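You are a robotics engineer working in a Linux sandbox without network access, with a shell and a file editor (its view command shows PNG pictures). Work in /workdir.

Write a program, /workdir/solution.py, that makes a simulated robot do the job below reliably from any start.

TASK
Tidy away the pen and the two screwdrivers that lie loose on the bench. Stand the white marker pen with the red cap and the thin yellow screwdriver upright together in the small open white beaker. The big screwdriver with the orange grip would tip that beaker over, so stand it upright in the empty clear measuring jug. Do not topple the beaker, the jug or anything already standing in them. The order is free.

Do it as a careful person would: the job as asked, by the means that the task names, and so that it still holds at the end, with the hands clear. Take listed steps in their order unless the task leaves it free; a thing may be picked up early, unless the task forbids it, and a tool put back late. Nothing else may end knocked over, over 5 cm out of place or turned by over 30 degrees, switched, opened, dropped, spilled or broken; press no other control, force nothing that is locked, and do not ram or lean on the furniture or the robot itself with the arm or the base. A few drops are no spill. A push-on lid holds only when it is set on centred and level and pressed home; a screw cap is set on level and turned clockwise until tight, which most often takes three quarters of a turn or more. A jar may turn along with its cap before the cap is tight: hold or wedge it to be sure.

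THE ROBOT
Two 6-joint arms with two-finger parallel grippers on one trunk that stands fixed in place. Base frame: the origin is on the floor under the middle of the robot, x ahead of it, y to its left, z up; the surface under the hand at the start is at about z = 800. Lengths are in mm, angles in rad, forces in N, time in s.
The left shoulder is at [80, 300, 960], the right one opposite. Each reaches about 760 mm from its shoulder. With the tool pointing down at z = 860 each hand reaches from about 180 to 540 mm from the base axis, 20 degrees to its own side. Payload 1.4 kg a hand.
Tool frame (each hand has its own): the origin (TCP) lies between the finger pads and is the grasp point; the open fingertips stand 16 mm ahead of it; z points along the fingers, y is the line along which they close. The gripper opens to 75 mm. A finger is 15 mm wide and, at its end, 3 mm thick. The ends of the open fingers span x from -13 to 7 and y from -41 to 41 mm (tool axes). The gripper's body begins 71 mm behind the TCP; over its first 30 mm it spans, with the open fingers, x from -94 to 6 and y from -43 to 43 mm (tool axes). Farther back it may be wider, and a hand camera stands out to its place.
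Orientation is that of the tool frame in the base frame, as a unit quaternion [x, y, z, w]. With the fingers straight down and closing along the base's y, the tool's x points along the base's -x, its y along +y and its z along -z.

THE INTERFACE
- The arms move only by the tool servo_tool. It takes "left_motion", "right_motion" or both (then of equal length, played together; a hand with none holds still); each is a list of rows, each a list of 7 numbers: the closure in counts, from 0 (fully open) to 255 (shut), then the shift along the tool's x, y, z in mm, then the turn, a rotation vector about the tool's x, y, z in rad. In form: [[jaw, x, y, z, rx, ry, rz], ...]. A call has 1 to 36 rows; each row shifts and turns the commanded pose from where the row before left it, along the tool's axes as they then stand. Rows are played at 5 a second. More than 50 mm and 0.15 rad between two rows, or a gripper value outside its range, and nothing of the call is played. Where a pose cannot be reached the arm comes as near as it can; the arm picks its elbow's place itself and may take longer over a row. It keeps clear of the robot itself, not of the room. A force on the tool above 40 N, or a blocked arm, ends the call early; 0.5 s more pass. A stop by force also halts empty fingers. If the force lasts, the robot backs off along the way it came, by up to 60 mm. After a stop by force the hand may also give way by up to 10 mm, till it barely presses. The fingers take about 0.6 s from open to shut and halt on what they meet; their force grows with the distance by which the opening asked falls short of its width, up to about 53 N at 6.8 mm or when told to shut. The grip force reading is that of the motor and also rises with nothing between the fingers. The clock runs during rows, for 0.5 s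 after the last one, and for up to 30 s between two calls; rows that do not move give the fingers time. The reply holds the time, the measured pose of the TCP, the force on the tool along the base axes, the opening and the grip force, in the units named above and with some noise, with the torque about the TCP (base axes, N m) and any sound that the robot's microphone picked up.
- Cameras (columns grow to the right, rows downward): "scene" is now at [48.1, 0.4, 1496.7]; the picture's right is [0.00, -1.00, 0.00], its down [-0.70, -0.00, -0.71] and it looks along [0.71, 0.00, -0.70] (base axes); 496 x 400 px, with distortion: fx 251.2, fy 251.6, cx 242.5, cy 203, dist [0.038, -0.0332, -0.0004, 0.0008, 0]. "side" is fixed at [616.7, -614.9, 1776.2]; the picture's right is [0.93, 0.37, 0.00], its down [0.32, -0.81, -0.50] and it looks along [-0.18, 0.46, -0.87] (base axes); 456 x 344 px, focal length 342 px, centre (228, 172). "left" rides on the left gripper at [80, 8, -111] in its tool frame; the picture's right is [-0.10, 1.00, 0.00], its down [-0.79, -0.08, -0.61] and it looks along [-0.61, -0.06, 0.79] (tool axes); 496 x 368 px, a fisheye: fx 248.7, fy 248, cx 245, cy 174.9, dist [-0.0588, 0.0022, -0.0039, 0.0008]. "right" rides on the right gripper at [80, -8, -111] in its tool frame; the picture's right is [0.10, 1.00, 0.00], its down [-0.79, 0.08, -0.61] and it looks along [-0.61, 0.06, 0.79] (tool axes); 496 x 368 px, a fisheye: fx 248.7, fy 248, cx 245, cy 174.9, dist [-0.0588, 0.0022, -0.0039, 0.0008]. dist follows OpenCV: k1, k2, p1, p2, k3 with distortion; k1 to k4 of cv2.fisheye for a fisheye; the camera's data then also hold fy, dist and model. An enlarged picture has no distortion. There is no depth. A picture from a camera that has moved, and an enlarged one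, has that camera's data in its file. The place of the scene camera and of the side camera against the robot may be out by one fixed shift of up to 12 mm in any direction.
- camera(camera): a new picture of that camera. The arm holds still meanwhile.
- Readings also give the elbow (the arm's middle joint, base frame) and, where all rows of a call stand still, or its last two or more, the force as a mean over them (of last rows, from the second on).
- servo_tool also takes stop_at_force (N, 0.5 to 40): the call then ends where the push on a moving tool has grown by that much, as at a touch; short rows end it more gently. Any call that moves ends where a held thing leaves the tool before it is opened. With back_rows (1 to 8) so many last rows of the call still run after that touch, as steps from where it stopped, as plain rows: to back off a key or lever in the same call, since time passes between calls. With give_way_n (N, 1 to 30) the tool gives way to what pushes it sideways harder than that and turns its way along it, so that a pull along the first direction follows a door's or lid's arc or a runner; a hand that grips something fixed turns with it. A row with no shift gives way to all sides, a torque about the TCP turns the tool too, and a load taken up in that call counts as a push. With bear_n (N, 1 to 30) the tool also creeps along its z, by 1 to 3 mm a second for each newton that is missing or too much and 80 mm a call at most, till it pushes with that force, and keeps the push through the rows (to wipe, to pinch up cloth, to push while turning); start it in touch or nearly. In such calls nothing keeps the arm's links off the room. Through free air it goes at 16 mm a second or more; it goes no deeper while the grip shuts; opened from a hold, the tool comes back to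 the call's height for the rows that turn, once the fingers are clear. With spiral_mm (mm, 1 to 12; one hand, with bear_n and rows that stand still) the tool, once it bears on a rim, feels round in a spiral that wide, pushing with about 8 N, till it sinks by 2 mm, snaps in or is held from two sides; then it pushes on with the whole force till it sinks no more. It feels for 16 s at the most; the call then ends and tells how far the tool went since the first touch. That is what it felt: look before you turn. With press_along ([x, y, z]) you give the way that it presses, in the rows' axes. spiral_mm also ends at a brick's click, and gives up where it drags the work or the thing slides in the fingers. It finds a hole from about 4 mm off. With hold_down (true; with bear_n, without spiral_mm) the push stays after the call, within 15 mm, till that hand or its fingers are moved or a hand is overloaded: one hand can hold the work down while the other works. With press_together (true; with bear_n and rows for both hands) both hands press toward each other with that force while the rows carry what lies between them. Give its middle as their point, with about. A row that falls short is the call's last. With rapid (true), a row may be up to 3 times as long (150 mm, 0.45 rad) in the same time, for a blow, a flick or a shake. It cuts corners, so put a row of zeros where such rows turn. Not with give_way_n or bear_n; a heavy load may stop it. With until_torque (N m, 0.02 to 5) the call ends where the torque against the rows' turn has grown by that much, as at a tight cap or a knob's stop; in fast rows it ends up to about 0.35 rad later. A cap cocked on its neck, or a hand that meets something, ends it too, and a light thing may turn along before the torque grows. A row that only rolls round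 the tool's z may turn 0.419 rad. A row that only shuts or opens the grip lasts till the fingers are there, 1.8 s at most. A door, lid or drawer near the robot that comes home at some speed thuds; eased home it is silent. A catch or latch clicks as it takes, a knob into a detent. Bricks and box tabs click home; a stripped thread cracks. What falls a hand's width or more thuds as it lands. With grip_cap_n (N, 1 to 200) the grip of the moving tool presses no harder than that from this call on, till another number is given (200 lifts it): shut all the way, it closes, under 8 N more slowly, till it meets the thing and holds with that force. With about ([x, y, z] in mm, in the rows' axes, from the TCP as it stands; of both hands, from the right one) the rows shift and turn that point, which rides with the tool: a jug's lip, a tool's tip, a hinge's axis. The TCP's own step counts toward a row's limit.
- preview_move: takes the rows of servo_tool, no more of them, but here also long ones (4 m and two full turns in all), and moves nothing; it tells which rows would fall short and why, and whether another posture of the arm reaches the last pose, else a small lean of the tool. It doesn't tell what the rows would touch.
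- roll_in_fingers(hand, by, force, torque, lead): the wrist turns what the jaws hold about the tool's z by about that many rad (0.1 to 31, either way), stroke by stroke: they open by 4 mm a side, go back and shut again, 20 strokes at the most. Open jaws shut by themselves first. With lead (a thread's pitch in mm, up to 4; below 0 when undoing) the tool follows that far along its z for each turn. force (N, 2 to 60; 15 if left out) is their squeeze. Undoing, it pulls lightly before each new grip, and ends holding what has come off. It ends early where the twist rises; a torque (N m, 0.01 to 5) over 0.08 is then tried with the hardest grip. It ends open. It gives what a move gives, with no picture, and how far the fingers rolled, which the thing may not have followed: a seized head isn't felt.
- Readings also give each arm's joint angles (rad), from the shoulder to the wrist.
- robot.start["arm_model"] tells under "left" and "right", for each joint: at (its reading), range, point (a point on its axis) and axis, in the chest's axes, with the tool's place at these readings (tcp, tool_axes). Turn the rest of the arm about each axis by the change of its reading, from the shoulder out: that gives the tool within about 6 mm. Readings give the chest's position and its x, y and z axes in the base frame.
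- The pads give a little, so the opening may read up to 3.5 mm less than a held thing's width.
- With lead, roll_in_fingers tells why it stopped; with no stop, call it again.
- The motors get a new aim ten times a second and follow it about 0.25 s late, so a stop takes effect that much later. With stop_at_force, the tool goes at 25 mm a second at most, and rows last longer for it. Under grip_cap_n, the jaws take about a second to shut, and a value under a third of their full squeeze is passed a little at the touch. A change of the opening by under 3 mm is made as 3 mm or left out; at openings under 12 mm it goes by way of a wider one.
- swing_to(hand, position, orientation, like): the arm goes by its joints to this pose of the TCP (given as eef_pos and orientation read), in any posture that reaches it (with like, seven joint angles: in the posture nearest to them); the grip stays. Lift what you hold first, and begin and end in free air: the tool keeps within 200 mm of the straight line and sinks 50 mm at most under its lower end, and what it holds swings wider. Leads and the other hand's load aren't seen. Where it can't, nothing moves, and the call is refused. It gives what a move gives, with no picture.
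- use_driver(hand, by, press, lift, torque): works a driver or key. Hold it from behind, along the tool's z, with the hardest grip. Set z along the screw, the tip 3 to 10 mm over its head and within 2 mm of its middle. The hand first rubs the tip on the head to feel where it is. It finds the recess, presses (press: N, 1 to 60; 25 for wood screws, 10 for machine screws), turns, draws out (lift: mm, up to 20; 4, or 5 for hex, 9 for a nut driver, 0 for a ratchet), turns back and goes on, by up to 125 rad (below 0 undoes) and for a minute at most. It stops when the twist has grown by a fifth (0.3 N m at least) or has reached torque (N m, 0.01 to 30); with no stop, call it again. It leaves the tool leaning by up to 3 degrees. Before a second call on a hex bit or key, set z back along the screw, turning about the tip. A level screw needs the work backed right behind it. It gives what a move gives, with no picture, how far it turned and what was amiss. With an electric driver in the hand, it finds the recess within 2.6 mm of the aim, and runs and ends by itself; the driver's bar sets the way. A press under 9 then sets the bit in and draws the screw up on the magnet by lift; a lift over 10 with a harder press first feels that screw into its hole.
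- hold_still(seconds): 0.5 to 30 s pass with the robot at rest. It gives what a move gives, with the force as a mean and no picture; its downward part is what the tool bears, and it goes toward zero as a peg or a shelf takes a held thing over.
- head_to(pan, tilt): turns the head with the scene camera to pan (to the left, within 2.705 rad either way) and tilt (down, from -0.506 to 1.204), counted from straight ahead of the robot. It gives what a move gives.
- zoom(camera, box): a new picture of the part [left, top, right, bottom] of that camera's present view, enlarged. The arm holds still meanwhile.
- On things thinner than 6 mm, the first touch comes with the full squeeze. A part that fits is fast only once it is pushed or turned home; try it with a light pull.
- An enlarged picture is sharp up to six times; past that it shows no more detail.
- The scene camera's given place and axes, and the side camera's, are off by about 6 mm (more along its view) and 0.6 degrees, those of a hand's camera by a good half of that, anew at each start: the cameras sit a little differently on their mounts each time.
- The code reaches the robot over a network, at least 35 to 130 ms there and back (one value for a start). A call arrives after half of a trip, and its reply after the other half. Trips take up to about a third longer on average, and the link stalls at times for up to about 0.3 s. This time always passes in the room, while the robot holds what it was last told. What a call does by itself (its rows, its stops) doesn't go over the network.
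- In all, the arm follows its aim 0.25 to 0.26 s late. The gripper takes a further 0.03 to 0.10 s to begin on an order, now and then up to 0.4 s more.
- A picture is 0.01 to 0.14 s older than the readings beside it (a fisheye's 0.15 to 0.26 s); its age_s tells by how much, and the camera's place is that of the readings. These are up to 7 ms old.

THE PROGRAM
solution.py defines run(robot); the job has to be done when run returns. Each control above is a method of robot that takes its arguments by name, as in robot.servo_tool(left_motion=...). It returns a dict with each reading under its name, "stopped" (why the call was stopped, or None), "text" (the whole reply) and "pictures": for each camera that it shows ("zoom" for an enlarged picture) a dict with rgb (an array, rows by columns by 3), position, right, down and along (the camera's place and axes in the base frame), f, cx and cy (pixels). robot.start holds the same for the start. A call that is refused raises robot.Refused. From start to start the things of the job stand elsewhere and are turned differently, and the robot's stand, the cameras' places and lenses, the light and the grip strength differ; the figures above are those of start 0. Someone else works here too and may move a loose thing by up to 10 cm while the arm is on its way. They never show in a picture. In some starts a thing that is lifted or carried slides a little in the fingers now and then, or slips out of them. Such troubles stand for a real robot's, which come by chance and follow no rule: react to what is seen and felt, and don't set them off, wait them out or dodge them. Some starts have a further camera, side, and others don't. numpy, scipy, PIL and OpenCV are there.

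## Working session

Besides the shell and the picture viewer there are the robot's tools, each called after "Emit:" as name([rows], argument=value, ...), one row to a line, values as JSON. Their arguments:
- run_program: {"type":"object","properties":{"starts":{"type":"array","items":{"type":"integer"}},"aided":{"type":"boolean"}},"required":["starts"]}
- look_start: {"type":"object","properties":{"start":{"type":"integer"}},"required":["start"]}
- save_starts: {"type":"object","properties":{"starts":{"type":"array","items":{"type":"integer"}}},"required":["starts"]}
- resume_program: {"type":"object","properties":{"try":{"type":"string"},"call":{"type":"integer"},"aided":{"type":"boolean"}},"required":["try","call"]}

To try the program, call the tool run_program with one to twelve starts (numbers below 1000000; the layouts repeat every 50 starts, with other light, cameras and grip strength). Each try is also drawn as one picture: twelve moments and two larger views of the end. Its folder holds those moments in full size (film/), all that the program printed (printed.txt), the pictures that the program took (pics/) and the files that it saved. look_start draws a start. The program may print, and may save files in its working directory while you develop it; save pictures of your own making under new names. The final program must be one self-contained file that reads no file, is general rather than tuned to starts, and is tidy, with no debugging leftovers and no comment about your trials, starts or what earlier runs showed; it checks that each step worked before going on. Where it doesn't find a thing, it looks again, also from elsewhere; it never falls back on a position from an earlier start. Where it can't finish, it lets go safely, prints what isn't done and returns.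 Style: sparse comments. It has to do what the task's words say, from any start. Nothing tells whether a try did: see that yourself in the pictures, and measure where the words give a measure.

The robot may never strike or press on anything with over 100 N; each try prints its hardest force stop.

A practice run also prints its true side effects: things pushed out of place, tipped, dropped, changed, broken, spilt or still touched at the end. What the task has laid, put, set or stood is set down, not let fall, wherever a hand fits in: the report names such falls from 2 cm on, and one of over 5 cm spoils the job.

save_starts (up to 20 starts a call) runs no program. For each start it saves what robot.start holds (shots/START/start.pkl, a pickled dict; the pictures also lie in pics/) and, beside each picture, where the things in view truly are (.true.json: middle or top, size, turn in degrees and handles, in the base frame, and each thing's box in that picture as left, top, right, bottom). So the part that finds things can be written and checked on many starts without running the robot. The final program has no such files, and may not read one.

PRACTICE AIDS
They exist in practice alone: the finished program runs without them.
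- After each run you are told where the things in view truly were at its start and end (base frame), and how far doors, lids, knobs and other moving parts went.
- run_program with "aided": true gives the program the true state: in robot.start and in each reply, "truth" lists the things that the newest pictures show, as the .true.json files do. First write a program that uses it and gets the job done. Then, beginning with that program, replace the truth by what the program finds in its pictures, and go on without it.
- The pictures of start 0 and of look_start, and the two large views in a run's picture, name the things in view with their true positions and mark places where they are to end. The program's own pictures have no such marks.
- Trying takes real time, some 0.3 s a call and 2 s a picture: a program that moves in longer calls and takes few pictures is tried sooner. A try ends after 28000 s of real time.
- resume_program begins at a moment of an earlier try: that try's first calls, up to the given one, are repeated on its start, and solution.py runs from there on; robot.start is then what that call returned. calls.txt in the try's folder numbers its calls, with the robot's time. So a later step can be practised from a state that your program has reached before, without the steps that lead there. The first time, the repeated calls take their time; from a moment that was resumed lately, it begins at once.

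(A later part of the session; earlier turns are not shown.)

Emit:
run_program(starts=[1202,1205,1208,1211,1214,1217,1222,1226,1229,1233,1236,1248], aided=true)

```text
start 1202: the program ran to its end; ended at 483 s after 416 calls; force stops 0; side effects: none; picture: runs/035_start1202/film.png
truly, at the start (base frame, mm): marker pen middle [463.0, 362.0, 809.0], turned -149.0 degrees; concentrate beaker middle [456.0, 68.0, 834.0], turned 145.0 degrees; precision driver middle [423.0, 170.0, 805.0], turned -47.0 degrees; cross screwdriver middle [423.0, -365.0, 815.0], turned 25.0 degrees; measuring jug middle [458.0, -124.0, 872.0], turned -13.0 degrees; meter probe middle [622.0, -338.0, 805.0], turned -90.0 degrees; probe lead middle [622.0, -195.0, 815.0]; meter probe middle [652.0, -338.0, 805.0], turned -90.0 degrees; servo motor middle [645.0, 385.0, 813.0], turned -55.0 degrees; multimeter dial middle [677.0, -200.0, 839.0], turned to 0.0 degrees (shut 0.0, open 120.0); probe lead middle [693.0, -299.0, 809.0]; multimeter middle [689.0, -200.0, 820.0], turned -90.0 degrees; lithium cell middle [680.0, -430.0, 812.0], turned -90.0 degrees; vice screw middle [670.0, 451.0, 822.0], turned to 0.0 degrees (shut 0.0, open 1800.0); lithium cell middle [680.0, -464.0, 812.0], turned -90.0 degrees; cell tray middle [680.0, -465.0, 805.0], turned -90.0 degrees
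truly, at the end (base frame, mm): marker pen middle [460.0, 51.0, 872.0], turned -101.0 degrees; concentrate beaker middle [460.0, 63.0, 834.0], turned 145.0 degrees; precision driver middle [472.0, 65.0, 863.0], turned 166.0 degrees; cross screwdriver middle [476.0, -116.0, 906.0], turned 176.0 degrees; measuring jug middle [458.0, -124.0, 872.0], turned -13.0 degrees; screen cloth middle [477.0, 853.0, 801.0], its own corners [[361.0, 962.0, 801.0], [367.0, 744.0, 802.0], [587.0, 749.0, 801.0], [581.0, 967.0, 801.0]], 100% lying open
truly, parts that move: multimeter dial turns from 0 (shut) to 120 (open) degrees: 0 at the start, 0 to 0 on the way, 0 at the end; vice screw turns from 0 (shut) to 1800 (open) degrees: 0 at the start, 0 to 0 on the way, 0 at the end; test motor disc turns from 0 (shut) to 360 (open) degrees: -0 at the start, -0 to -0 on the way, -0 at the end; vice jaw slides from 0 (shut) to 30 (open) mm: 0 at the start, 0 to 0 on the way, 0 at the end; left robot wheel turns from 0 (shut) to 360 (open) degrees: -0 at the start, -0 to -0 on the way, -0 at the end; robot power switch slides from 0 (shut) to 8 (open) mm: -0 at the start, -0 to -0 on the way, -0 at the end
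Done: the pen and the thin screwdriver stand in the beaker, the big screwdriver in the jug.

start 1205: the program ran to its end; ended at 518 s after 425 calls; force stops 0; side effects: none; picture: runs/035_start1205/film.png
truly, at the start (base frame, mm): marker pen middle [378.0, 272.0, 809.0], turned -55.0 degrees; concentrate beaker middle [384.0, -74.0, 834.0], turned 120.0 degrees; precision driver middle [364.0, 101.0, 805.0], turned -8.0 degrees; cross screwdriver middle [402.0, -397.0, 815.0], turned -31.0 degrees; measuring jug middle [425.0, -198.0, 872.0], turned 178.0 degrees; probe lead middle [572.0, -245.0, 815.0]; meter probe middle [572.0, -388.0, 805.0], turned -90.0 degrees; multimeter dial middle [627.0, -250.0, 839.0], turned to 0.0 degrees (shut 0.0, open 120.0); meter probe middle [602.0, -388.0, 805.0], turned -90.0 degrees; multimeter middle [639.0, -250.0, 820.0], turned -90.0 degrees; probe lead middle [643.0, -349.0, 809.0]; servo motor middle [595.0, 335.0, 813.0], turned -55.0 degrees; lithium cell middle [630.0, -480.0, 812.0], turned -90.0 degrees; test motor disc middle [730.0, -385.0, 846.0], turned to -0.0 degrees (shut 0.0, open 360.0); vice screw middle [620.0, 401.0, 822.0], turned to 0.0 degrees (shut 0.0, open 1800.0); six volt test motor middle [730.0, -385.0, 820.0], turned -90.0 degrees
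truly, at the end (base frame, mm): marker pen middle [381.0, -92.0, 871.0], turned -135.0 degrees; concentrate beaker middle [388.0, -81.0, 834.0], turned 119.0 degrees; precision driver middle [400.0, -78.0, 863.0], turned 172.0 degrees; cross screwdriver middle [454.0, -220.0, 904.0], turned 133.0 degrees; measuring jug middle [425.0, -197.0, 872.0], turned 178.0 degrees; screen cloth middle [427.0, 803.0, 801.0], its own corners [[311.0, 912.0, 801.0], [317.0, 694.0, 802.0], [537.0, 699.0, 801.0], [531.0, 917.0, 801.0]], 100% lying open
truly, parts that move: multimeter dial turns from 0 (shut) to 120 (open) degrees: 0 at the start, 0 to 0 on the way, 0 at the end; test motor disc turns from 0 (shut) to 360 (open) degrees: -0 at the start, -0 to -0 on the way, -0 at the end; vice screw turns from 0 (shut) to 1800 (open) degrees: 0 at the start, 0 to 0 on the way, 0 at the end; vice jaw slides from 0 (shut) to 30 (open) mm: 0 at the start, 0 to 0 on the way, 0 at the end; left robot wheel turns from 0 (shut) to 360 (open) degrees: -0 at the start, -0 to -0 on the way, -0 at the end; robot power switch slides from 0 (shut) to 8 (open) mm: -0 at the start, -0 to -0 on the way, -0 at the end
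Setback: the thin screwdriver is not where it was.
Done: the pen and the thin screwdriver stand in the beaker, the big screwdriver in the jug.

start 1208: the program ran to its end; ended at 475 s after 431 calls; force stops 0; side effects: none; picture: runs/035_start1208/film.png
truly, at the start (base frame, mm): marker pen middle [646.0, 206.0, 809.0], turned 99.0 degrees; concentrate beaker middle [503.0, 60.0, 834.0], turned 71.0 degrees; precision driver middle [477.0, 215.0, 805.0], turned 174.0 degrees; cross screwdriver middle [565.0, -334.0, 815.0], turned -51.0 degrees; measuring jug middle [530.0, -122.0, 872.0], turned 8.0 degrees; meter probe middle [672.0, -338.0, 805.0], turned -90.0 degrees; probe lead middle [672.0, -195.0, 815.0]; meter probe middle [702.0, -338.0, 805.0], turned -90.0 degrees; servo motor middle [695.0, 385.0, 813.0], turned -55.0 degrees; multimeter dial middle [727.0, -200.0, 839.0], turned to 0.0 degrees (shut 0.0, open 120.0); probe lead middle [743.0, -299.0, 809.0]; multimeter middle [739.0, -200.0, 820.0], turned -90.0 degrees; lithium cell middle [730.0, -430.0, 812.0], turned -90.0 degrees; vice screw middle [720.0, 451.0, 822.0], turned to 0.0 degrees (shut 0.0, open 1800.0); lithium cell middle [730.0, -464.0, 812.0], turned -90.0 degrees; cell tray middle [730.0, -465.0, 805.0], turned -90.0 degrees
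truly, at the end (base frame, mm): marker pen middle [501.0, 47.0, 869.0], turned -143.0 degrees; concentrate beaker middle [511.0, 56.0, 834.0], turned 72.0 degrees; precision driver middle [511.0, 70.0, 864.0], turned -126.0 degrees; cross screwdriver middle [546.0, -123.0, 906.0], turned -173.0 degrees; measuring jug middle [531.0, -122.0, 872.0], turned 8.0 degrees
truly, parts that move: multimeter dial turns from 0 (shut) to 120 (open) degrees: 0 at the start, 0 to 0 on the way, 0 at the end; vice screw turns from 0 (shut) to 1800 (open) degrees: 0 at the start, 0 to 0 on the way, 0 at the end; left robot wheel turns from 0 (shut) to 360 (open) degrees: -0 at the start, -0 to -0 on the way, -0 at the end; vice jaw slides from 0 (shut) to 30 (open) mm: 0 at the start, 0 to 0 on the way, 0 at the end; robot power switch slides from 0 (shut) to 8 (open) mm: -0 at the start, -0 to -0 on the way, -0 at the end; test motor disc turns from 0 (shut) to 360 (open) degrees: -0 at the start, -0 to -0 on the way, -0 at the end
Setback: the thin screwdriver is not between the fingers.
Done: the pen and the thin screwdriver stand in the beaker, the big screwdriver in the jug.

start 1211: the program ran to its end; ended at 370 s after 351 calls; force stops 0; side effects: none; picture: runs/035_start1211/film.png
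truly, at the start (base frame, mm): marker pen middle [606.0, 285.0, 809.0], turned -105.0 degrees; concentrate beaker middle [627.0, 42.0, 834.0], turned -74.0 degrees; precision driver middle [483.0, 375.0, 805.0], turned -53.0 degrees; cross screwdriver middle [525.0, -414.0, 815.0], turned 11.0 degrees; measuring jug middle [539.0, -196.0, 872.0], turned 0.0 degrees; servo motor middle [695.0, 385.0, 813.0], turned -55.0 degrees; vice screw middle [720.0, 451.0, 822.0], turned to 0.0 degrees (shut 0.0, open 1800.0); meter probe middle [672.0, -338.0, 805.0], turned -90.0 degrees; vice jaw middle [720.0, 493.0, 826.0], slid to 0.0 (shut 0.0, open 30.0); probe lead middle [672.0, -195.0, 815.0]; relay middle [765.0, 385.0, 809.0], turned -80.0 degrees; meter probe middle [702.0, -338.0, 805.0], turned -90.0 degrees; board vice middle [720.0, 520.0, 820.0], turned -90.0 degrees; left robot wheel middle [803.0, 256.0, 822.0], turned to -0.0 degrees (shut 0.0, open 360.0); multimeter dial middle [727.0, -200.0, 839.0], turned to 0.0 degrees (shut 0.0, open 120.0); probe lead middle [743.0, -299.0, 809.0]
truly, at the end (base frame, mm): marker pen middle [626.0, 29.0, 870.0], turned -147.0 degrees; concentrate beaker middle [634.0, 39.0, 834.0], turned -75.0 degrees; precision driver middle [633.0, 52.0, 863.0], turned -111.0 degrees; cross screwdriver middle [556.0, -194.0, 906.0], turned 176.0 degrees; measuring jug middle [539.0, -196.0, 872.0], turned 0.0 degrees
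truly, parts that move: vice screw turns from 0 (shut) to 1800 (open) degrees: 0 at the start, 0 to 0 on the way, 0 at the end; vice jaw slides from 0 (shut) to 30 (open) mm: 0 at the start, 0 to 0 on the way, 0 at the end; left robot wheel turns from 0 (shut) to 360 (open) degrees: -0 at the start, -0 to -0 on the way, -0 at the end; multimeter dial turns from 0 (shut) to 120 (open) degrees: 0 at the start, 0 to 0 on the way, 0 at the end; robot power switch slides from 0 (shut) to 8 (open) mm: -0 at the start, -0 to -0 on the way, -0 at the end; test motor disc turns from 0 (shut) to 360 (open) degrees: -0 at the start, -0 to -0 on the way, -0 at the end
Done: the pen and the thin screwdriver stand in the beaker, the big screwdriver in the jug.

start 1214: the program ran to its end; ended at 331 s after 309 calls; force stops 0; side effects: none; picture: runs/035_start1214/film.png
truly, at the start (base frame, mm): marker pen middle [461.0, 254.0, 809.0], turned -57.0 degrees; concentrate beaker middle [569.0, 20.0, 834.0], turned 152.0 degrees; precision driver middle [384.0, 91.0, 805.0], turned 122.0 degrees; cross screwdriver middle [394.0, -344.0, 815.0], turned 110.0 degrees; measuring jug middle [468.0, -136.0, 872.0], turned -170.0 degrees; probe lead middle [622.0, -245.0, 815.0]; meter probe middle [622.0, -388.0, 805.0], turned -90.0 degrees; servo motor middle [645.0, 335.0, 813.0], turned -55.0 degrees; meter probe middle [652.0, -388.0, 805.0], turned -90.0 degrees; multimeter dial middle [677.0, -250.0, 839.0], turned to 0.0 degrees (shut 0.0, open 120.0); vice screw middle [670.0, 401.0, 822.0], turned to 0.0 degrees (shut 0.0, open 1800.0); multimeter middle [689.0, -250.0, 820.0], turned -90.0 degrees; probe lead middle [693.0, -349.0, 809.0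]; vice jaw middle [670.0, 443.0, 826.0], slid to 0.0 (shut 0.0, open 30.0); relay middle [715.0, 335.0, 809.0], turned -80.0 degrees; board vice middle [670.0, 470.0, 820.0], turned -90.0 degrees
truly, at the end (base frame, mm): marker pen middle [567.0, 6.0, 871.0], turned -130.0 degrees; concentrate beaker middle [572.0, 18.0, 834.0], turned 152.0 degrees; precision driver middle [585.0, 20.0, 863.0], turned 167.0 degrees; cross screwdriver middle [493.0, -104.0, 904.0], turned -81.0 degrees; measuring jug middle [471.0, -134.0, 872.0], turned -169.0 degrees; screen cloth middle [477.0, 803.0, 801.0], its own corners [[361.0, 912.0, 801.0], [367.0, 694.0, 802.0], [587.0, 699.0, 801.0], [581.0, 917.0, 801.0]], 100% lying open
truly, parts that move: multimeter dial turns from 0 (shut) to 120 (open) degrees: 0 at the start, 0 to 0 on the way, 0 at the end; vice screw turns from 0 (shut) to 1800 (open) degrees: 0 at the start, 0 to 0 on the way, 0 at the end; vice jaw slides from 0 (shut) to 30 (open) mm: 0 at the start, 0 to 0 on the way, 0 at the end; test motor disc turns from 0 (shut) to 360 (open) degrees: -0 at the start, -0 to -0 on the way, -0 at the end; left robot wheel turns from 0 (shut) to 360 (open) degrees: -0 at the start, -0 to -0 on the way, -0 at the end; robot power switch slides from 0 (shut) to 8 (open) mm: -0 at the start, -0 to -0 on the way, -0 at the end
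Setback: the marker pen is not where it was.
Done: the pen and the thin screwdriver stand in the beaker, the big screwdriver in the jug.

start 1217: the program ran to its end; ended at 324 s after 296 calls; force stops 0; side effects: none; picture: runs/035_start1217/film.png
truly, at the start (base frame, mm): marker pen middle [507.0, 252.0, 809.0], turned -69.0 degrees; concentrate beaker middle [464.0, 71.0, 834.0], turned -171.0 degrees; precision driver middle [395.0, 253.0, 805.0], turned -138.0 degrees; cross screwdriver middle [520.0, -317.0, 815.0], turned 83.0 degrees; measuring jug middle [436.0, -86.0, 872.0], turned 89.0 degrees; meter probe middle [622.0, -288.0, 805.0], turned -90.0 degrees; meter probe middle [652.0, -288.0, 805.0], turned -90.0 degrees; probe lead middle [622.0, -145.0, 815.0]; servo motor middle [645.0, 435.0, 813.0], turned -55.0 degrees; lithium cell middle [680.0, -380.0, 812.0], turned -90.0 degrees; probe lead middle [693.0, -249.0, 809.0]; lithium cell middle [680.0, -414.0, 812.0], turned -90.0 degrees; cell tray middle [680.0, -415.0, 805.0], turned -90.0 degrees; multimeter dial middle [677.0, -150.0, 839.0], turned to 0.0 degrees (shut 0.0, open 120.0); lithium cell middle [680.0, -448.0, 812.0], turned -90.0 degrees; multimeter middle [689.0, -150.0, 820.0], turned -90.0 degrees
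truly, at the end (base frame, mm): marker pen middle [486.0, 57.0, 872.0], turned 124.0 degrees; concentrate beaker middle [475.0, 65.0, 834.0], turned -170.0 degrees; precision driver middle [482.0, 75.0, 863.0], turned -142.0 degrees; cross screwdriver middle [465.0, -98.0, 905.0], turned 173.0 degrees; measuring jug middle [436.0, -86.0, 872.0], turned 89.0 degrees
truly, parts that move: multimeter dial turns from 0 (shut) to 120 (open) degrees: 0 at the start, 0 to 0 on the way, 0 at the end; left robot wheel turns from 0 (shut) to 360 (open) degrees: -0 at the start, -0 to -0 on the way, -0 at the end; vice screw turns from 0 (shut) to 1800 (open) degrees: 0 at the start, 0 to 0 on the way, 0 at the end; vice jaw slides from 0 (shut) to 30 (open) mm: 0 at the start, 0 to 0 on the way, 0 at the end
Setback: the thin screwdriver is not where it was.
Done: the pen and the thin screwdriver stand in the beaker, the big screwdriver in the jug.

start 1222: the program ran to its end; ended at 456 s after 405 calls; force stops 0; side effects: none; picture: runs/035_start1222/film.png
truly, at the start (base frame, mm): marker pen middle [510.0, 186.0, 809.0], turned 21.0 degrees; concentrate beaker middle [526.0, 73.0, 834.0], turned -121.0 degrees; precision driver middle [414.0, 282.0, 805.0], turned -92.0 degrees; cross screwdriver middle [498.0, -320.0, 815.0], turned -98.0 degrees; measuring jug middle [510.0, -60.0, 872.0], turned -90.0 degrees; meter probe middle [622.0, -288.0, 805.0], turned -90.0 degrees; meter probe middle [652.0, -288.0, 805.0], turned -90.0 degrees; probe lead middle [622.0, -145.0, 815.0]; servo motor middle [645.0, 435.0, 813.0], turned -55.0 degrees; lithium cell middle [680.0, -380.0, 812.0], turned -90.0 degrees; probe lead middle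 [693.0, -249.0, 809.0]; lithium cell middle [680.0, -414.0, 812.0], turned -90.0 degrees; cell tray middle [680.0, -415.0, 805.0], turned -90.0 degrees; multimeter dial middle [677.0, -150.0, 839.0], turned to 0.0 degrees (shut 0.0, open 120.0); lithium cell middle [680.0, -448.0, 812.0], turned -90.0 degrees; multimeter middle [689.0, -150.0, 820.0], turned -90.0 degrees
truly, at the end (base frame, mm): marker pen middle [521.0, 59.0, 871.0], turned -146.0 degrees; concentrate beaker middle [532.0, 67.0, 834.0], turned -123.0 degrees; precision driver middle [525.0, 78.0, 864.0], turned -24.0 degrees; cross screwdriver middle [540.0, -44.0, 905.0], turned -179.0 degrees; measuring jug middle [510.0, -60.0, 872.0], turned -90.0 degrees
truly, parts that move: multimeter dial turns from 0 (shut) to 120 (open) degrees: 0 at the start, 0 to 0 on the way, 0 at the end; left robot wheel turns from 0 (shut) to 360 (open) degrees: -0 at the start, -0 to -0 on the way, -0 at the end; vice screw turns from 0 (shut) to 1800 (open) degrees: 0 at the start, 0 to 0 on the way, 0 at the end; robot power switch slides from 0 (shut) to 8 (open) mm: -0 at the start, -0 to -0 on the way, -0 at the end; vice jaw slides from 0 (shut) to 30 (open) mm: 0 at the start, 0 to 0 on the way, 0 at the end; test motor disc turns from 0 (shut) to 360 (open) degrees: -0 at the start, -0 to -0 on the way, -0 at the end; charge button slides from 0 (shut) to 3 (open) mm: -0 at the start, -0 to -0 on the way, -0 at the end
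Setback: the marker pen is not where it was.
Done: the pen and the thin screwdriver stand in the beaker, the big screwdriver in the jug.

start 1226: the program ran to its end; ended at 389 s after 348 calls; force stops 0; side effects: none; picture: runs/035_start1226/film.png
truly, at the start (base frame, mm): marker pen middle [605.0, 225.0, 809.0], turned -71.0 degrees; concentrate beaker middle [589.0, 54.0, 834.0], turned -80.0 degrees; precision driver middle [473.0, 391.0, 805.0], turned 33.0 degrees; cross screwdriver middle [449.0, -301.0, 815.0], turned 120.0 degrees; measuring jug middle [499.0, -85.0, 872.0], turned -177.0 degrees; meter probe middle [672.0, -288.0, 805.0], turned -90.0 degrees; meter probe middle [702.0, -288.0, 805.0], turned -90.0 degrees; probe lead middle [672.0, -145.0, 815.0]; servo motor middle [695.0, 435.0, 813.0], turned -55.0 degrees; lithium cell middle [730.0, -380.0, 812.0], turned -90.0 degrees; probe lead middle [743.0, -249.0, 809.0]; lithium cell middle [730.0, -414.0, 812.0], turned -90.0 degrees; cell tray middle [730.0, -415.0, 805.0], turned -90.0 degrees; multimeter dial middle [727.0, -150.0, 839.0], turned to 0.0 degrees (shut 0.0, open 120.0); lithium cell middle [730.0, -448.0, 812.0], turned -90.0 degrees; multimeter middle [739.0, -150.0, 820.0], turned -90.0 degrees
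truly, at the end (base frame, mm): marker pen middle [606.0, 46.0, 872.0], turned 132.0 degrees; concentrate beaker middle [594.0, 51.0, 834.0], turned -81.0 degrees; precision driver middle [596.0, 63.0, 863.0], turned -118.0 degrees; cross screwdriver middle [525.0, -60.0, 904.0], turned -109.0 degrees; measuring jug middle [499.0, -85.0, 872.0], turned -177.0 degrees
truly, parts that move: multimeter dial turns from 0 (shut) to 120 (open) degrees: 0 at the start, 0 to 0 on the way, 0 at the end; left robot wheel turns from 0 (shut) to 360 (open) degrees: -0 at the start, -0 to -0 on the way, -0 at the end; vice screw turns from 0 (shut) to 1800 (open) degrees: 0 at the start, 0 to 0 on the way, 0 at the end; vice jaw slides from 0 (shut) to 30 (open) mm: 0 at the start, 0 to 0 on the way, 0 at the end; robot power switch slides from 0 (shut) to 8 (open) mm: -0 at the start, -0 to -0 on the way, -0 at the end; test motor disc turns from 0 (shut) to 360 (open) degrees: -0 at the start, -0 to -0 on the way, -0 at the end
Setback: the marker pen is not where it was.
Done: the pen and the thin screwdriver stand in the beaker, the big screwdriver in the jug.

start 1229: the program ran to its end; ended at 420 s after 391 calls; force stops 0; side effects: none; picture: runs/035_start1229/film.png
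truly, at the start (base frame, mm): marker pen middle [498.0, 287.0, 809.0], turned -81.0 degrees; concentrate beaker middle [489.0, 169.0, 834.0], turned 20.0 degrees; precision driver middle [382.0, 358.0, 805.0], turned 106.0 degrees; cross screwdriver middle [484.0, -243.0, 815.0], turned 128.0 degrees; measuring jug middle [522.0, 0.0, 872.0], turned -106.0 degrees; meter probe middle [622.0, -338.0, 805.0], turned -90.0 degrees; probe lead middle [622.0, -195.0, 815.0]; meter probe middle [652.0, -338.0, 805.0], turned -90.0 degrees; multimeter dial middle [677.0, -200.0, 839.0], turned to 0.0 degrees (shut 0.0, open 120.0); probe lead middle [693.0, -299.0, 809.0]; multimeter middle [689.0, -200.0, 820.0], turned -90.0 degrees; lithium cell middle [680.0, -430.0, 812.0], turned -90.0 degrees; lithium cell middle [680.0, -464.0, 812.0], turned -90.0 degrees; cell tray middle [680.0, -465.0, 805.0], turned -90.0 degrees; screen cloth middle [477.0, 853.0, 801.0], its own corners [[361.0, 962.0, 801.0], [367.0, 744.0, 802.0], [587.0, 749.0, 801.0], [581.0, 967.0, 801.0]], 100% lying open; lithium cell middle [680.0, -498.0, 812.0], turned -90.0 degrees
truly, at the end (base frame, mm): marker pen middle [499.0, 153.0, 871.0], turned -73.0 degrees; concentrate beaker middle [495.0, 166.0, 834.0], turned 20.0 degrees; precision driver middle [506.0, 171.0, 864.0], turned 173.0 degrees; cross screwdriver middle [552.0, 15.0, 905.0], turned -178.0 degrees; measuring jug middle [522.0, 0.0, 872.0], turned -106.0 degrees; screen cloth middle [477.0, 853.0, 801.0], its own corners [[361.0, 962.0, 801.0], [367.0, 744.0, 802.0], [587.0, 749.0, 801.0], [581.0, 967.0, 801.0]], 100% lying open
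truly, parts that move: multimeter dial turns from 0 (shut) to 120 (open) degrees: 0 at the start, 0 to 0 on the way, 0 at the end; test motor disc turns from 0 (shut) to 360 (open) degrees: -0 at the start, -0 to -0 on the way, -0 at the end; vice screw turns from 0 (shut) to 1800 (open) degrees: 0 at the start, 0 to 0 on the way, 0 at the end; vice jaw slides from 0 (shut) to 30 (open) mm: 0 at the start, 0 to 0 on the way, 0 at the end; left robot wheel turns from 0 (shut) to 360 (open) degrees: -0 at the start, -0 to -0 on the way, -0 at the end; robot power switch slides from 0 (shut) to 8 (open) mm: -0 at the start, -0 to -0 on the way, -0 at the end
Setback: the marker pen is not where it was.
Setback: the left arm was held up: stopped in row 7 (left hand): the held thing left the tool; the commanded pose is now the measured one.
Done: the pen and the thin screwdriver stand in the beaker, the big screwdriver in the jug.

start 1233: the program ran to its end; ended at 347 s after 328 calls; force stops 0; side effects: none; picture: runs/035_start1233/film.png
truly, at the start (base frame, mm): marker pen middle [510.0, 257.0, 809.0], turned -102.0 degrees; concentrate beaker middle [410.0, 20.0, 834.0], turned -129.0 degrees; precision driver middle [405.0, 141.0, 805.0], turned 135.0 degrees; cross screwdriver middle [407.0, -408.0, 815.0], turned -108.0 degrees; measuring jug middle [433.0, -177.0, 872.0], turned 75.0 degrees; probe lead middle [572.0, -245.0, 815.0]; meter probe middle [572.0, -388.0, 805.0], turned -90.0 degrees; multimeter dial middle [627.0, -250.0, 839.0], turned to 0.0 degrees (shut 0.0, open 120.0); meter probe middle [602.0, -388.0, 805.0], turned -90.0 degrees; multimeter middle [639.0, -250.0, 820.0], turned -90.0 degrees; probe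 lead middle [643.0, -349.0, 809.0]; servo motor middle [595.0, 335.0, 813.0], turned -55.0 degrees; lithium cell middle [630.0, -480.0, 812.0], turned -90.0 degrees; test motor disc middle [730.0, -385.0, 846.0], turned to -0.0 degrees (shut 0.0, open 360.0); vice screw middle [620.0, 401.0, 822.0], turned to 0.0 degrees (shut 0.0, open 1800.0); six volt test motor middle [730.0, -385.0, 820.0], turned -90.0 degrees
truly, at the end (base frame, mm): marker pen middle [421.0, 2.0, 872.0], turned -79.0 degrees; concentrate beaker middle [417.0, 13.0, 834.0], turned -130.0 degrees; precision driver middle [427.0, 19.0, 863.0], turned -169.0 degrees; cross screwdriver middle [443.0, -167.0, 905.0], turned -123.0 degrees; measuring jug middle [433.0, -177.0, 872.0], turned 76.0 degrees; screen cloth middle [427.0, 803.0, 801.0], its own corners [[311.0, 912.0, 801.0], [317.0, 694.0, 802.0], [537.0, 699.0, 801.0], [531.0, 917.0, 801.0]], 100% lying open
truly, parts that move: multimeter dial turns from 0 (shut) to 120 (open) degrees: 0 at the start, 0 to 0 on the way, 0 at the end; test motor disc turns from 0 (shut) to 360 (open) degrees: -0 at the start, -0 to -0 on the way, -0 at the end; vice screw turns from 0 (shut) to 1800 (open) degrees: 0 at the start, 0 to 0 on the way, 0 at the end; left robot wheel turns from 0 (shut) to 360 (open) degrees: -0 at the start, -0 to -0 on the way, -0 at the end; robot power switch slides from 0 (shut) to 8 (open) mm: -0 at the start, -0 to -0 on the way, -0 at the end; vice jaw slides from 0 (shut) to 30 (open) mm: 0 at the start, 0 to 0 on the way, 0 at the end
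Done: the pen and the thin screwdriver stand in the beaker, the big screwdriver in the jug.

start 1236: the program ran to its end; ended at 428 s after 361 calls; force stops 0; side effects: none; picture: runs/035_start1236/film.png
truly, at the start (base frame, mm): marker pen middle [588.0, 250.0, 809.0], turned 98.0 degrees; concentrate beaker middle [586.0, 15.0, 834.0], turned 168.0 degrees; precision driver middle [478.0, 205.0, 805.0], turned -47.0 degrees; cross screwdriver middle [547.0, -494.0, 815.0], turned -62.0 degrees; measuring jug middle [501.0, -123.0, 872.0], turned -160.0 degrees; probe lead middle [672.0, -245.0, 815.0]; meter probe middle [672.0, -388.0, 805.0], turned -90.0 degrees; servo motor middle [695.0, 335.0, 813.0], turned -55.0 degrees; meter probe middle [702.0, -388.0, 805.0], turned -90.0 degrees; multimeter dial middle [727.0, -250.0, 839.0], turned to 0.0 degrees (shut 0.0, open 120.0); vice screw middle [720.0, 401.0, 822.0], turned to 0.0 degrees (shut 0.0, open 1800.0); multimeter middle [739.0, -250.0, 820.0], turned -90.0 degrees; vice jaw middle [720.0, 443.0, 826.0], slid to 0.0 (shut 0.0, open 30.0); probe lead middle [743.0, -349.0, 809.0]; board vice middle [720.0, 470.0, 820.0], turned -90.0 degrees; relay middle [765.0, 335.0, 809.0], turned -80.0 degrees
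truly, at the end (base frame, mm): marker pen middle [584.0, 1.0, 870.0], turned -146.0 degrees; concentrate beaker middle [594.0, 11.0, 834.0], turned 170.0 degrees; precision driver middle [604.0, 19.0, 864.0], turned -175.0 degrees; cross screwdriver middle [533.0, -141.0, 904.0], turned 120.0 degrees; measuring jug middle [501.0, -123.0, 872.0], turned -160.0 degrees; screen cloth middle [527.0, 803.0, 801.0], its own corners [[411.0, 912.0, 801.0], [417.0, 694.0, 802.0], [637.0, 699.0, 801.0], [631.0, 917.0, 801.0]], 100% lying open
truly, parts that move: multimeter dial turns from 0 (shut) to 120 (open) degrees: 0 at the start, 0 to 0 on the way, 0 at the end; vice screw turns from 0 (shut) to 1800 (open) degrees: 0 at the start, 0 to 0 on the way, 0 at the end; vice jaw slides from 0 (shut) to 30 (open) mm: 0 at the start, 0 to 0 on the way, 0 at the end; left robot wheel turns from 0 (shut) to 360 (open) degrees: -0 at the start, -0 to -0 on the way, -0 at the end; robot power switch slides from 0 (shut) to 8 (open) mm: -0 at the start, -0 to -0 on the way, -0 at the end
Done: the pen and the thin screwdriver stand in the beaker, the big screwdriver in the jug.

start 1248: the program ran to its end; ended at 352 s after 298 calls; force stops 0; side effects: none; picture: runs/035_start1248/film.png
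truly, at the start (base frame, mm): marker pen middle [508.0, 147.0, 809.0], turned -117.0 degrees; concentrate beaker middle [415.0, 92.0, 834.0], turned 113.0 degrees; precision driver middle [355.0, 145.0, 805.0], turned -87.0 degrees; cross screwdriver middle [371.0, -397.0, 815.0], turned 142.0 degrees; measuring jug middle [481.0, -69.0, 872.0], turned 96.0 degrees; meter probe middle [572.0, -288.0, 805.0], turned -90.0 degrees; meter probe middle [602.0, -288.0, 805.0], turned -90.0 degrees; probe lead middle [572.0, -145.0, 815.0]; servo motor middle [595.0, 435.0, 813.0], turned -55.0 degrees; lithium cell middle [630.0, -380.0, 812.0], turned -90.0 degrees; probe lead middle [643.0, -249.0, 809.0]; lithium cell middle [630.0, -414.0, 812.0], turned -90.0 degrees; cell tray middle [630.0, -415.0, 805.0], turned -90.0 degrees; multimeter dial middle [627.0, -150.0, 839.0], turned to 0.0 degrees (shut 0.0, open 120.0); lithium cell middle [630.0, -448.0, 812.0], turned -90.0 degrees; multimeter middle [639.0, -150.0, 820.0], turned -90.0 degrees
truly, at the end (base frame, mm): marker pen middle [438.0, 79.0, 871.0], turned 148.0 degrees; concentrate beaker middle [426.0, 85.0, 834.0], turned 114.0 degrees; precision driver middle [430.0, 97.0, 863.0], turned -131.0 degrees; cross screwdriver middle [511.0, -85.0, 905.0], turned -168.0 degrees; measuring jug middle [481.0, -69.0, 872.0], turned 96.0 degrees; screen cloth middle [427.0, 903.0, 801.0], its own corners [[311.0, 1012.0, 801.0], [317.0, 794.0, 802.0], [537.0, 799.0, 801.0], [531.0, 1017.0, 801.0]], 100% lying open
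truly, parts that move: multimeter dial turns from 0 (shut) to 120 (open) degrees: 0 at the start, 0 to 0 on the way, 0 at the end; left robot wheel turns from 0 (shut) to 360 (open) degrees: -0 at the start, -0 to -0 on the way, -0 at the end; test motor disc turns from 0 (shut) to 360 (open) degrees: -0 at the start, -0 to -0 on the way, -0 at the end
Setback: the thin screwdriver is not between the fingers.
Done: the pen and the thin screwdriver stand in the beaker, the big screwdriver in the jug.
```

```bash
cd /workdir/dev; ls; ls /workdir; cat ob.sh; wc -l p*.py
```

```text
bak1
bak2
bak3
bak4
bak5
base.py
build.sh
col.py
dr.py
ed.py
exp2.py
exp_head.py
feas.py
floor_cases.pkl
inh.py
jug.py
lib.py
ls.py
m1.png
m2.png
mont.py
ob.sh
p1_geom.py
p2_see.py
p3_plan.py
p4_aided.py
p4_job.py
p5_dev.py
plan_test.py
pv.py
rep.sh
sh.py
strip.py
sv.py
t1.py
t10.py
t11.py
t12.py
t13.py
t14.py
t15.py
t16.py
t17.py
t18.py
t19.py
t2.py
t20.py
t21.py
t22.py
t23.py
t24.py
t25.py
t26.py
t27.py
t28.py
t29.py
t3.py
t30.py
t31.py
t32.py
t33.py
t34.py
t35.py
t36.py
t37.py
t38.py
t39.py
t4.py
t40.py
t41.py
t42.py
t43.py
t44.py
t45.py
t46.py
t47.py
t48.py
t49.py
t5.py
t6.py
t7.py
t8.py
t9.py
tab.py
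tmp
v2.py
__pycache__
dev
pics
runs
shots
solution.py
start0
#!/bin/bash
# ob.sh 017_start9 [from] [to]: log without survey fits
grep -vE "find_vessel|find_lying|fit_standing|withdraw|PRINT" /workdir/runs/$1/out.txt | sed -e 's/  */ /g' -e 's/screwdriver//g' -e 's/dtip \[[^]]*\]//' | sed -n "${2:-1},${3:-400}p" | cut -c1-${4:-190}
  421 p1_geom.py
  390 p2_see.py
  383 p3_plan.py
  126 p4_aided.py
  499 p4_job.py
   90 p5_dev.py
   27 plan_test.py
    9 pv.py
 1945 total
```

```bash
cd /workdir/dev; cat p1_geom.py
```

```text
"""Stand a marker pen and a thin screwdriver in a beaker, and a big screwdriver in a jug."""
from collections import Counter
from contextlib import suppress
from copy import copy
from dataclasses import dataclass, replace
from functools import cached_property
from itertools import product

import cv2
import numpy as np
from scipy import ndimage
from scipy.spatial.transform import Rotation

BENCH = 800.0
UP = np.array([0.0, 0.0, 1.0])
LEVEL = np.eye(3)[:2]
SIDE = {"left": 1.0, "right": -1.0}
OTHER = {"left": "right", "right": "left"}
rad = np.radians


class Setback(Exception):
    """A step did not work out; the job may be taken up again after a fresh look."""


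def unit(v):
    v = np.asarray(v, float)
    return v / np.linalg.norm(v, axis=-1, keepdims=True)


def level(angle):
    angle = np.asarray(angle, float)
    return np.stack([np.cos(angle), np.sin(angle), np.zeros_like(angle)], -1)


def turn(rotvec):
    return Rotation.from_rotvec(rotvec).as_matrix()


def turn_between(a, b):
    """The least rotation that takes direction a to direction b."""
    normal = np.cross(a, b)
    size = np.linalg.norm(normal)
    return turn(normal / max(size, 1e-9) * np.arctan2(size, a @ b))


def angle_between(R0, R1):
    return Rotation.from_matrix(R0.T @ R1).magnitude()


def crossing(starts, points):
    """The place that is nearest to all the rays from these starts through these points."""
    across = [np.eye(3) - np.outer(way, way) for way in unit(np.subtract(points, starts))]
    return np.linalg.lstsq(sum(across), sum(a @ start for a, start in zip(across, starts)), rcond=None)[0]


def segment_distance(points, a, b):
    t = np.clip((points - a) @ (b - a) / ((b - a) @ (b - a)), 0, 1)
    return np.linalg.norm(points - a - t[..., None] * (b - a), axis=-1)


# ---------------------------------------------------------------- the things

COLOUR_WEIGHT = {"red": 1.0, "yellow": 1.0, "orange": 1.0, "white": 0.7, "black": 0.5, "steel": 0.45, "wire": 1.2}


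@dataclass(frozen=True)
class Shape:
    """A long round thing: sections of one colour, each with its outline as (distance from the tip, radius)."""
    name: str
    sections: tuple
    landmark: tuple  # the colour that is easiest to find, and how far from the tip its middle lies
    grip: float  # where it is held for standing it up, from the end that goes down
    carry: tuple  # where it may be held for laying it elsewhere, best first
    goes_in: str
    either_end: bool = False
    turned: bool = False

    @cached_property
    def outline(self):
        return np.array([point for _, points in self.sections for point in points], float)

    @property
    def length(self):
        return self.outline[-1, 0]

    @property
    def radius(self):
        return self.outline[:, 1].max()

    def radius_at(self, s):
        return np.interp(s, *self.outline.T)

    def held_up(self):
        """Against grey things and behind a clear wall, steel shows only as a thin line."""
        return replace(self, sections=tuple(("wire" if c == "steel" else c, points) for c, points in self.sections))

    def reversed(self):
        sections = tuple((colour, tuple((self.length - s, r) for s, r in points[::-1]))
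                         for colour, points in self.sections[::-1])
        return replace(self, sections=sections, landmark=(self.landmark[0], self.length - self.landmark[1]),
                       turned=not self.turned)


PEN = Shape("marker pen", (("red", ((0, 7.3), (1, 8.3), (9, 8.3))),
                           ("white", ((9, 8.5), (86.5, 8.5))),
                           ("red", ((89, 9), (130, 9), (135, 6)))),
            landmark=("red", 112), grip=108, carry=(90, 62, 35), goes_in="beaker", either_end=True)
THIN = Shape("thin screwdriver", (("steel", ((0, 0.8), (7, 1.6), (50, 1.6))),
                                  ("yellow", ((50, 2.5), (58, 5.4), (127, 5.4), (129, 4)))),
             landmark=("yellow", 90), grip=105, carry=(88, 68, 115), goes_in="beaker")
BIG = Shape("big screwdriver", (("steel", ((0, 1.5), (6, 3), (97.5, 3))),
                                ("orange", ((97.5, 7), (100.5, 11.5), (107, 12.4), (120, 12))),
                                ("black", ((120, 12), (140, 16), (165, 16.5), (179.5, 16.5))),
                                ("orange", ((179.5, 16.5), (190, 16.2), (197, 13), (203, 5)))),
            landmark=("orange", 109), grip=172, carry=(146, 172), goes_in="jug")
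SHAPES = (PEN, THIN, BIG)


@dataclass
class Rod:
    shape: Shape
    tip: np.ndarray
    axis: np.ndarray  # from the tip toward the other end

    def at(self, s):
        return self.tip + np.multiply.outer(s, self.axis)

    def moved(self, P, R=np.eye(3)):
        return Rod(self.shape, P + R @ self.tip, R @ self.axis)

    def relative_to(self, P, R):
        return Rod(self.shape, R.T @ (self.tip - P), R.T @ self.axis)

    @property
    def pinch(self):
        """For a rod given in the tool frame: how far from its tip the fingers hold it."""
        return -self.tip[0] / self.axis[0]

    def reversed(self):
        return Rod(self.shape.reversed(), self.at(self.shape.length), -self.axis)

    def balls(self):
        s = np.linspace(2, self.shape.length - 2, 18)
        return self.at(s), self.shape.radius_at(s)

    def distance(self, points):
        s = np.clip((points - self.tip) @ self.axis, 0, self.shape.length)
        radius = np.maximum(self.shape.radius_at(s - 6), self.shape.radius_at(s + 6))
        return np.linalg.norm(points - self.at(s), axis=-1) - radius


@dataclass
class Vessel:
    name: str
    colour: str
    height: float
    foot_radius: float
    rim_radius: float
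    floor: float
    wall: float
    leeway: float  # left between a rod and the rim when the rod is let go
    lean: float  # of the first rod when it is let go, in degrees: enough to make it settle on that side
    foot: np.ndarray = None
    handle: np.ndarray = None  # level direction of the handle; the spout is opposite

    @property
    def rim(self):
        return self.foot + self.height * UP

    @property
    def depth(self):
        return self.height - self.floor

    @property
    def clear(self):
        return self.colour == "haze"

    def moved(self, by):
        return replace(self, foot=self.foot + by)

    def radius_at(self, z):
        return np.interp(z - BENCH, [0, self.height], [self.foot_radius, self.rim_radius])

    def corners(self):
        ring = self.rim_radius * level(np.arange(8) * np.pi / 4)
        return np.vstack([self.foot + ring, self.rim + ring])

    def balls(self):
        heights = np.arange(0.2, 1, 0.3) * self.height
        return self.foot + heights[:, None] * UP, self.radius_at(BENCH + heights)

    def holds(self, rod):
        return rod.axis[2] > 0.7 and self.distance(rod.tip[None])[0] < 0

    def room(self, points):
        """Distance of points from the inner wall; unlimited above the rim."""
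        free = self.radius_at(points[:, 2]) - self.wall - np.hypot(*(points - self.foot)[:, :2].T)
        return free + np.maximum(points[:, 2] - self.rim[2], 0) * 2

    def reach(self, shape):
        """How far from the middle a rod's axis passes the rim when the rod all but leans on it."""
        return self.rim_radius - self.wall - self.leeway - shape.radius_at(self.depth)

    def leaning(self, shape, tip, toward):
        return Rod(shape, tip, unit(self.rim + self.reach(shape) * toward - tip))

    def distance(self, points):
        out = np.hypot(*(points - self.foot)[:, :2].T) - self.radius_at(points[:, 2])
        over = points[:, 2] - self.rim[2]
        d = np.hypot(np.maximum(out, 0), np.maximum(over, 0)) + np.minimum(np.maximum(out, over), 0)
        if self.handle is not None:
            knee = self.rim + 94 * self.handle - 18 * UP
            for a, b in ((knee - 40 * self.handle, knee), (knee, knee - 95 * UP),
                         (self.rim - 8 * UP, self.rim - 8 * UP - 66 * self.handle)):
                d = np.minimum(d, segment_distance(points, a, b) - 9)
        return d


BEAKER = Vessel("beaker", "white", 68, 22, 24, floor=3, wall=2, leeway=2.8, lean=10.5)
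JUG = Vessel("jug", "haze", 145, 49, 60, floor=11, wall=3, leeway=10, lean=11.5)


# ---------------------------------------------------------------- the arm

BASE = np.array([60.0, 300.0, 960.0])  # of the left arm; the right one is its mirror image
SHOULDER, UPPER_ARM, FOREARM, ELBOW_BEND, WRIST_LINK = 20.0, 264.0, 252.3, 0.2402, 73.9
WRIST_TO_TCP = np.array([44.0, 0.0, 166.3])
JOINT_MIN = np.array([-2.58, -1.53, 0.5, -1.535, 0.035, -2.059])  # the elbow is kept short of straight
JOINT_MAX = np.array([3.01, 2.05, 3.05, 1.535, 3.106, 2.059])
PARKED = np.array([-1.1, 0.22, 1.43, 1.35, np.pi / 2, 0.0])
FULL_OPENING = 75.0
HAND_CAMERA = np.array([80.0, 0.0, -111.0])


def mirror(hand):
    return np.diag([1.0, SIDE[hand], 1.0])


def forward(hand, q):
    """Tool position and axes for these joint angles, and balls that cover the arm's links."""
    out, across = level(-q[0]), level(np.pi / 2 - q[0])

    def pitched(angle):
        return np.sin(angle) * out + np.cos(angle) * UP

    elbow = BASE + SHOULDER * out + UPPER_ARM * pitched(q[1])
    knuckle = elbow + FOREARM * pitched(q[1] + q[2] - ELBOW_BEND)
    link, hinge = pitched(q[1:4].sum()), pitched(q[1:4].sum() - np.pi / 2)
    wrist = knuckle + WRIST_LINK * link
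    z = np.sin(q[4]) * link - np.cos(q[4]) * across
    x = np.sin(q[5]) * np.cross(z, hinge) - np.cos(q[5]) * hinge
    R, M = np.c_[x, np.cross(z, x), z], mirror(hand)
    links = np.array([wrist + 45 * hinge, knuckle + 25 * hinge, knuckle]
                     + [knuckle + t * (elbow - knuckle) for t in (0.25, 0.5, 0.75, 1)])
    return M @ (wrist + R @ WRIST_TO_TCP), M @ R @ M, links @ M


def inverse(hand, P, R):
    """Joint angles (elbow up) for a tool pose, or None beyond the arm's length."""
    M = mirror(hand)
    R = M @ R @ M
    wrist = M @ P - R @ WRIST_TO_TCP - BASE
    heading = np.arctan2(wrist[1], wrist[0])
    out, across = level(heading), level(heading + np.pi / 2)
    x, z = R[:, 0], R[:, 2]
    pitch = np.arctan2(z @ out, z[2]) % (2 * np.pi)
    r = wrist @ out - SHOULDER - WRIST_LINK * np.sin(pitch)
    h = wrist[2] - WRIST_LINK * np.cos(pitch)
    cosine = (r * r + h * h - UPPER_ARM ** 2 - FOREARM ** 2) / (2 * UPPER_ARM * FOREARM)
    if abs(cosine) > 1:
        return None
    bend = np.arccos(cosine)
    lift = np.arctan2(r, h) - np.arctan2(FOREARM * np.sin(bend), UPPER_ARM + FOREARM * cosine)
    hinge = np.sin(pitch) * UP - np.cos(pitch) * out
    return np.array([-heading, lift, bend + ELBOW_BEND, pitch - lift - bend - ELBOW_BEND,
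                     np.arccos(np.clip(-z @ across, -1, 1)), np.arctan2(x @ np.cross(z, hinge), -x @ hinge)])


def joint_margin(q):
    return -1.0 if q is None else min((q - JOINT_MIN).min(), (JOINT_MAX - q).min())


def hand_balls(hand, opening):
    """Balls in the tool frame that cover the gripper, wider far from the TCP, where the pose is less sure."""
    outline = [(6, 16), (6, 2), (6, -15), (6, -35), (6, -55), (6, -71), (-7, 16), (-14, 8), (-22, 0), (-31, -9),
               (-41, -19), (-58, -37), (-73, -47), (-88, -57), (-98, -71), (-8, -5), (-20, -30), (-45, -60)]
    balls = [(x, side * (opening / 2 + 1.5 + thick * (16 - z)), z, 1.5)
             for x, z in outline for side in (-1, 1) for thick in (0.07, 0.36)]
    balls += [(x, y, -88, 17) for x in (-86, -60, -34, -8) for y in (-34, 0, 34)]
    balls += [(-44, 0, -130, 32), (-44, 0, -166, 38), (83, 8 * SIDE[hand], -118, 18)]
    balls += [(x, 4 * SIDE[hand], -120, 9) for x in (10, 30, 50)]
    balls = np.array(balls)
    reach = np.linalg.norm(balls[:, :3], axis=1)
    return balls[:, :3], balls[:, 3] + np.clip(0.07 * (reach - 20), 0, 10)


def arm_balls(hand, q, opening):
    P, R, links = forward(hand, q)
    centres, radii = hand_balls(hand, opening)
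    return np.vstack([P + centres @ R.T, links]), np.r_[radii, np.full(len(links), 48.0)]


def tool_axes(to_tip, ahead, slant):
    """Tool axes for holding a rod: the fingers point 'ahead', slanted toward its tip, the camera on the tip's side."""
    ahead = unit(ahead - (ahead @ to_tip) * to_tip)
    z = np.sin(slant) * to_tip + np.cos(slant) * ahead
    x = np.cos(slant) * to_tip - np.sin(slant) * ahead
    return np.c_[x, np.cross(z, x), z]


class Arm:
    """Moves one hand, and keeps track of the pose it was last told."""

    def __init__(self, robot, hand):
        self.robot, self.hand = robot, hand
        self.take_reading(robot.start)
        self.aim = self.P, self.R
        self.opening = self.width
        self.held = None  # the rod in the fingers, in the tool frame
        self.droop = 0.0  # how much lower the hand was last seen to be than it reads

    def take_reading(self, reply):
        self.P = np.array(reply[self.hand + "_eef_pos"], float)
        self.R = Rotation.from_quat(reply[self.hand + "_orientation"]).as_matrix()
        self.q = np.delete(np.array(reply[self.hand + "_joint angles"], float), 2)
        self.width = float(reply[self.hand + "_width"])

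    def balls(self):
        return arm_balls(self.hand, self.q, self.width)

    def follow(self, poses):
        closure = float(np.clip(255 * (1 - self.opening / FULL_OPENING), 0, 255))
        for first in range(0, len(poses), 36):
            rows, before = [], self.aim
            for P, R in poses[first:first + 36]:
                P0, R0 = self.aim
                rows.append([closure, *map(float, R0.T @ (P - P0)),
                             *map(float, Rotation.from_matrix(R0.T @ R).as_rotvec())])
                self.aim = P, R
            try:
                reply = self.robot.servo_tool(**{self.hand + "_motion": rows})
            except self.robot.Refused as refusal:
                self.aim = before
                raise Setback(f"a move of the {self.hand} arm was refused: {refusal}") from refusal
            self.take_reading(reply)
            if reply["stopped"] or "out of reach" in reply["text"]:
                self.aim = self.P, self.R
                raise Setback(f"the {self.hand} arm was held up: {reply['stopped'] or 'out of reach'}")

    def glide(self, pose_at, step):
        """Follows pose_at(0..1) with a soft start and end, in rows of at most about 'step' mm."""
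        probe = [pose_at(t) for t in np.linspace(0, 1, 13)]
        longest = max(max(np.linalg.norm(b[0] - a[0]), 330 * angle_between(a[1], b[1]))
                      for a, b in zip(probe, probe[1:]))
        n = int(np.ceil(12 * longest * np.pi / 2 / step)) or 1
        self.follow([pose_at((1 - np.cos(np.pi * k / n)) / 2) for k in range(1, n + 1)])

    def straight(self, P, R=None, step=25):
        P0, R0 = self.aim
        spin = np.zeros(3) if R is None else Rotation.from_matrix(R @ R0.T).as_rotvec()
        self.glide(lambda t: (P0 + t * (P - P0), turn(t * spin) @ R0), step)

    def shift(self, by, step=25):
        self.straight(self.aim[0] + by, step=step)

    def swing(self, q, step=40):
        q0 = inverse(self.hand, *self.aim)
        if q0 is None:
            self.straight(*forward(self.hand, self.q)[:2])
            q0 = self.q
        self.glide(lambda t: forward(self.hand, q0 + t * (q - q0))[:2], step)

    def can_shift(self, by):
        return joint_margin(inverse(self.hand, self.aim[0] + by, self.aim[1])) > 0

    def settle(self, P, within, goes=6):
        """The joints are soft and sticky: aims off until the reading is at P."""
        for _ in range(goes):
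            error, aimed_off = P - self.P, self.aim[0] - self.P
            if np.linalg.norm(error) < within or np.linalg.norm(aimed_off) > 25 or not self.can_shift(error):
                break
            self.shift(error)

    def descend(self, P, way=UP, stop=-18):
        """Goes down the line through P until the arm stalls or is down to 'stop'. Heights are counted from P."""
        sunk, free = [], True
        for _ in range(45):
            height, patience = self.P[2] - P[2], 2 if self.P[2] - self.aim[0][2] > 10 else 4
            if height < stop + 1.5 or (len(sunk) > patience and np.mean(sunk[-patience:]) < 1.1):
                break
            step = min(np.clip(height - 7, 4, 14) if free else 4, max(height - stop, 3))
            aside = P + height * way / way[2] - self.P
            self.shift(0.7 * free * aside - step * way / way[2], 12)
            sunk.append(height + P[2] - self.P[2])
            free = sunk[-1] > 0.5 * step
        return self.P[2] - P[2]

    def rise(self, by):
        """Goes straight up, so far or as far as the arm reaches."""
        heights = np.linspace(0, by, 9) + self.P[2] - self.aim[0][2]
        self.shift(max((h for h in heights if self.can_shift(h * UP)), default=heights[0]) * UP, 14)

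    def rest(self):
        self.follow([self.aim])

    def set_opening(self, opening):
        self.opening = float(opening)
        self.follow([self.aim] * 4)

    def let_go(self, opening):
        self.set_opening(opening)
        self.held = None

    @property
    def loaded(self):
        return self.held is not None and self.width > 4

    @property
    def parked(self):
        return np.abs(self.q - PARKED).max() < 0.15
```

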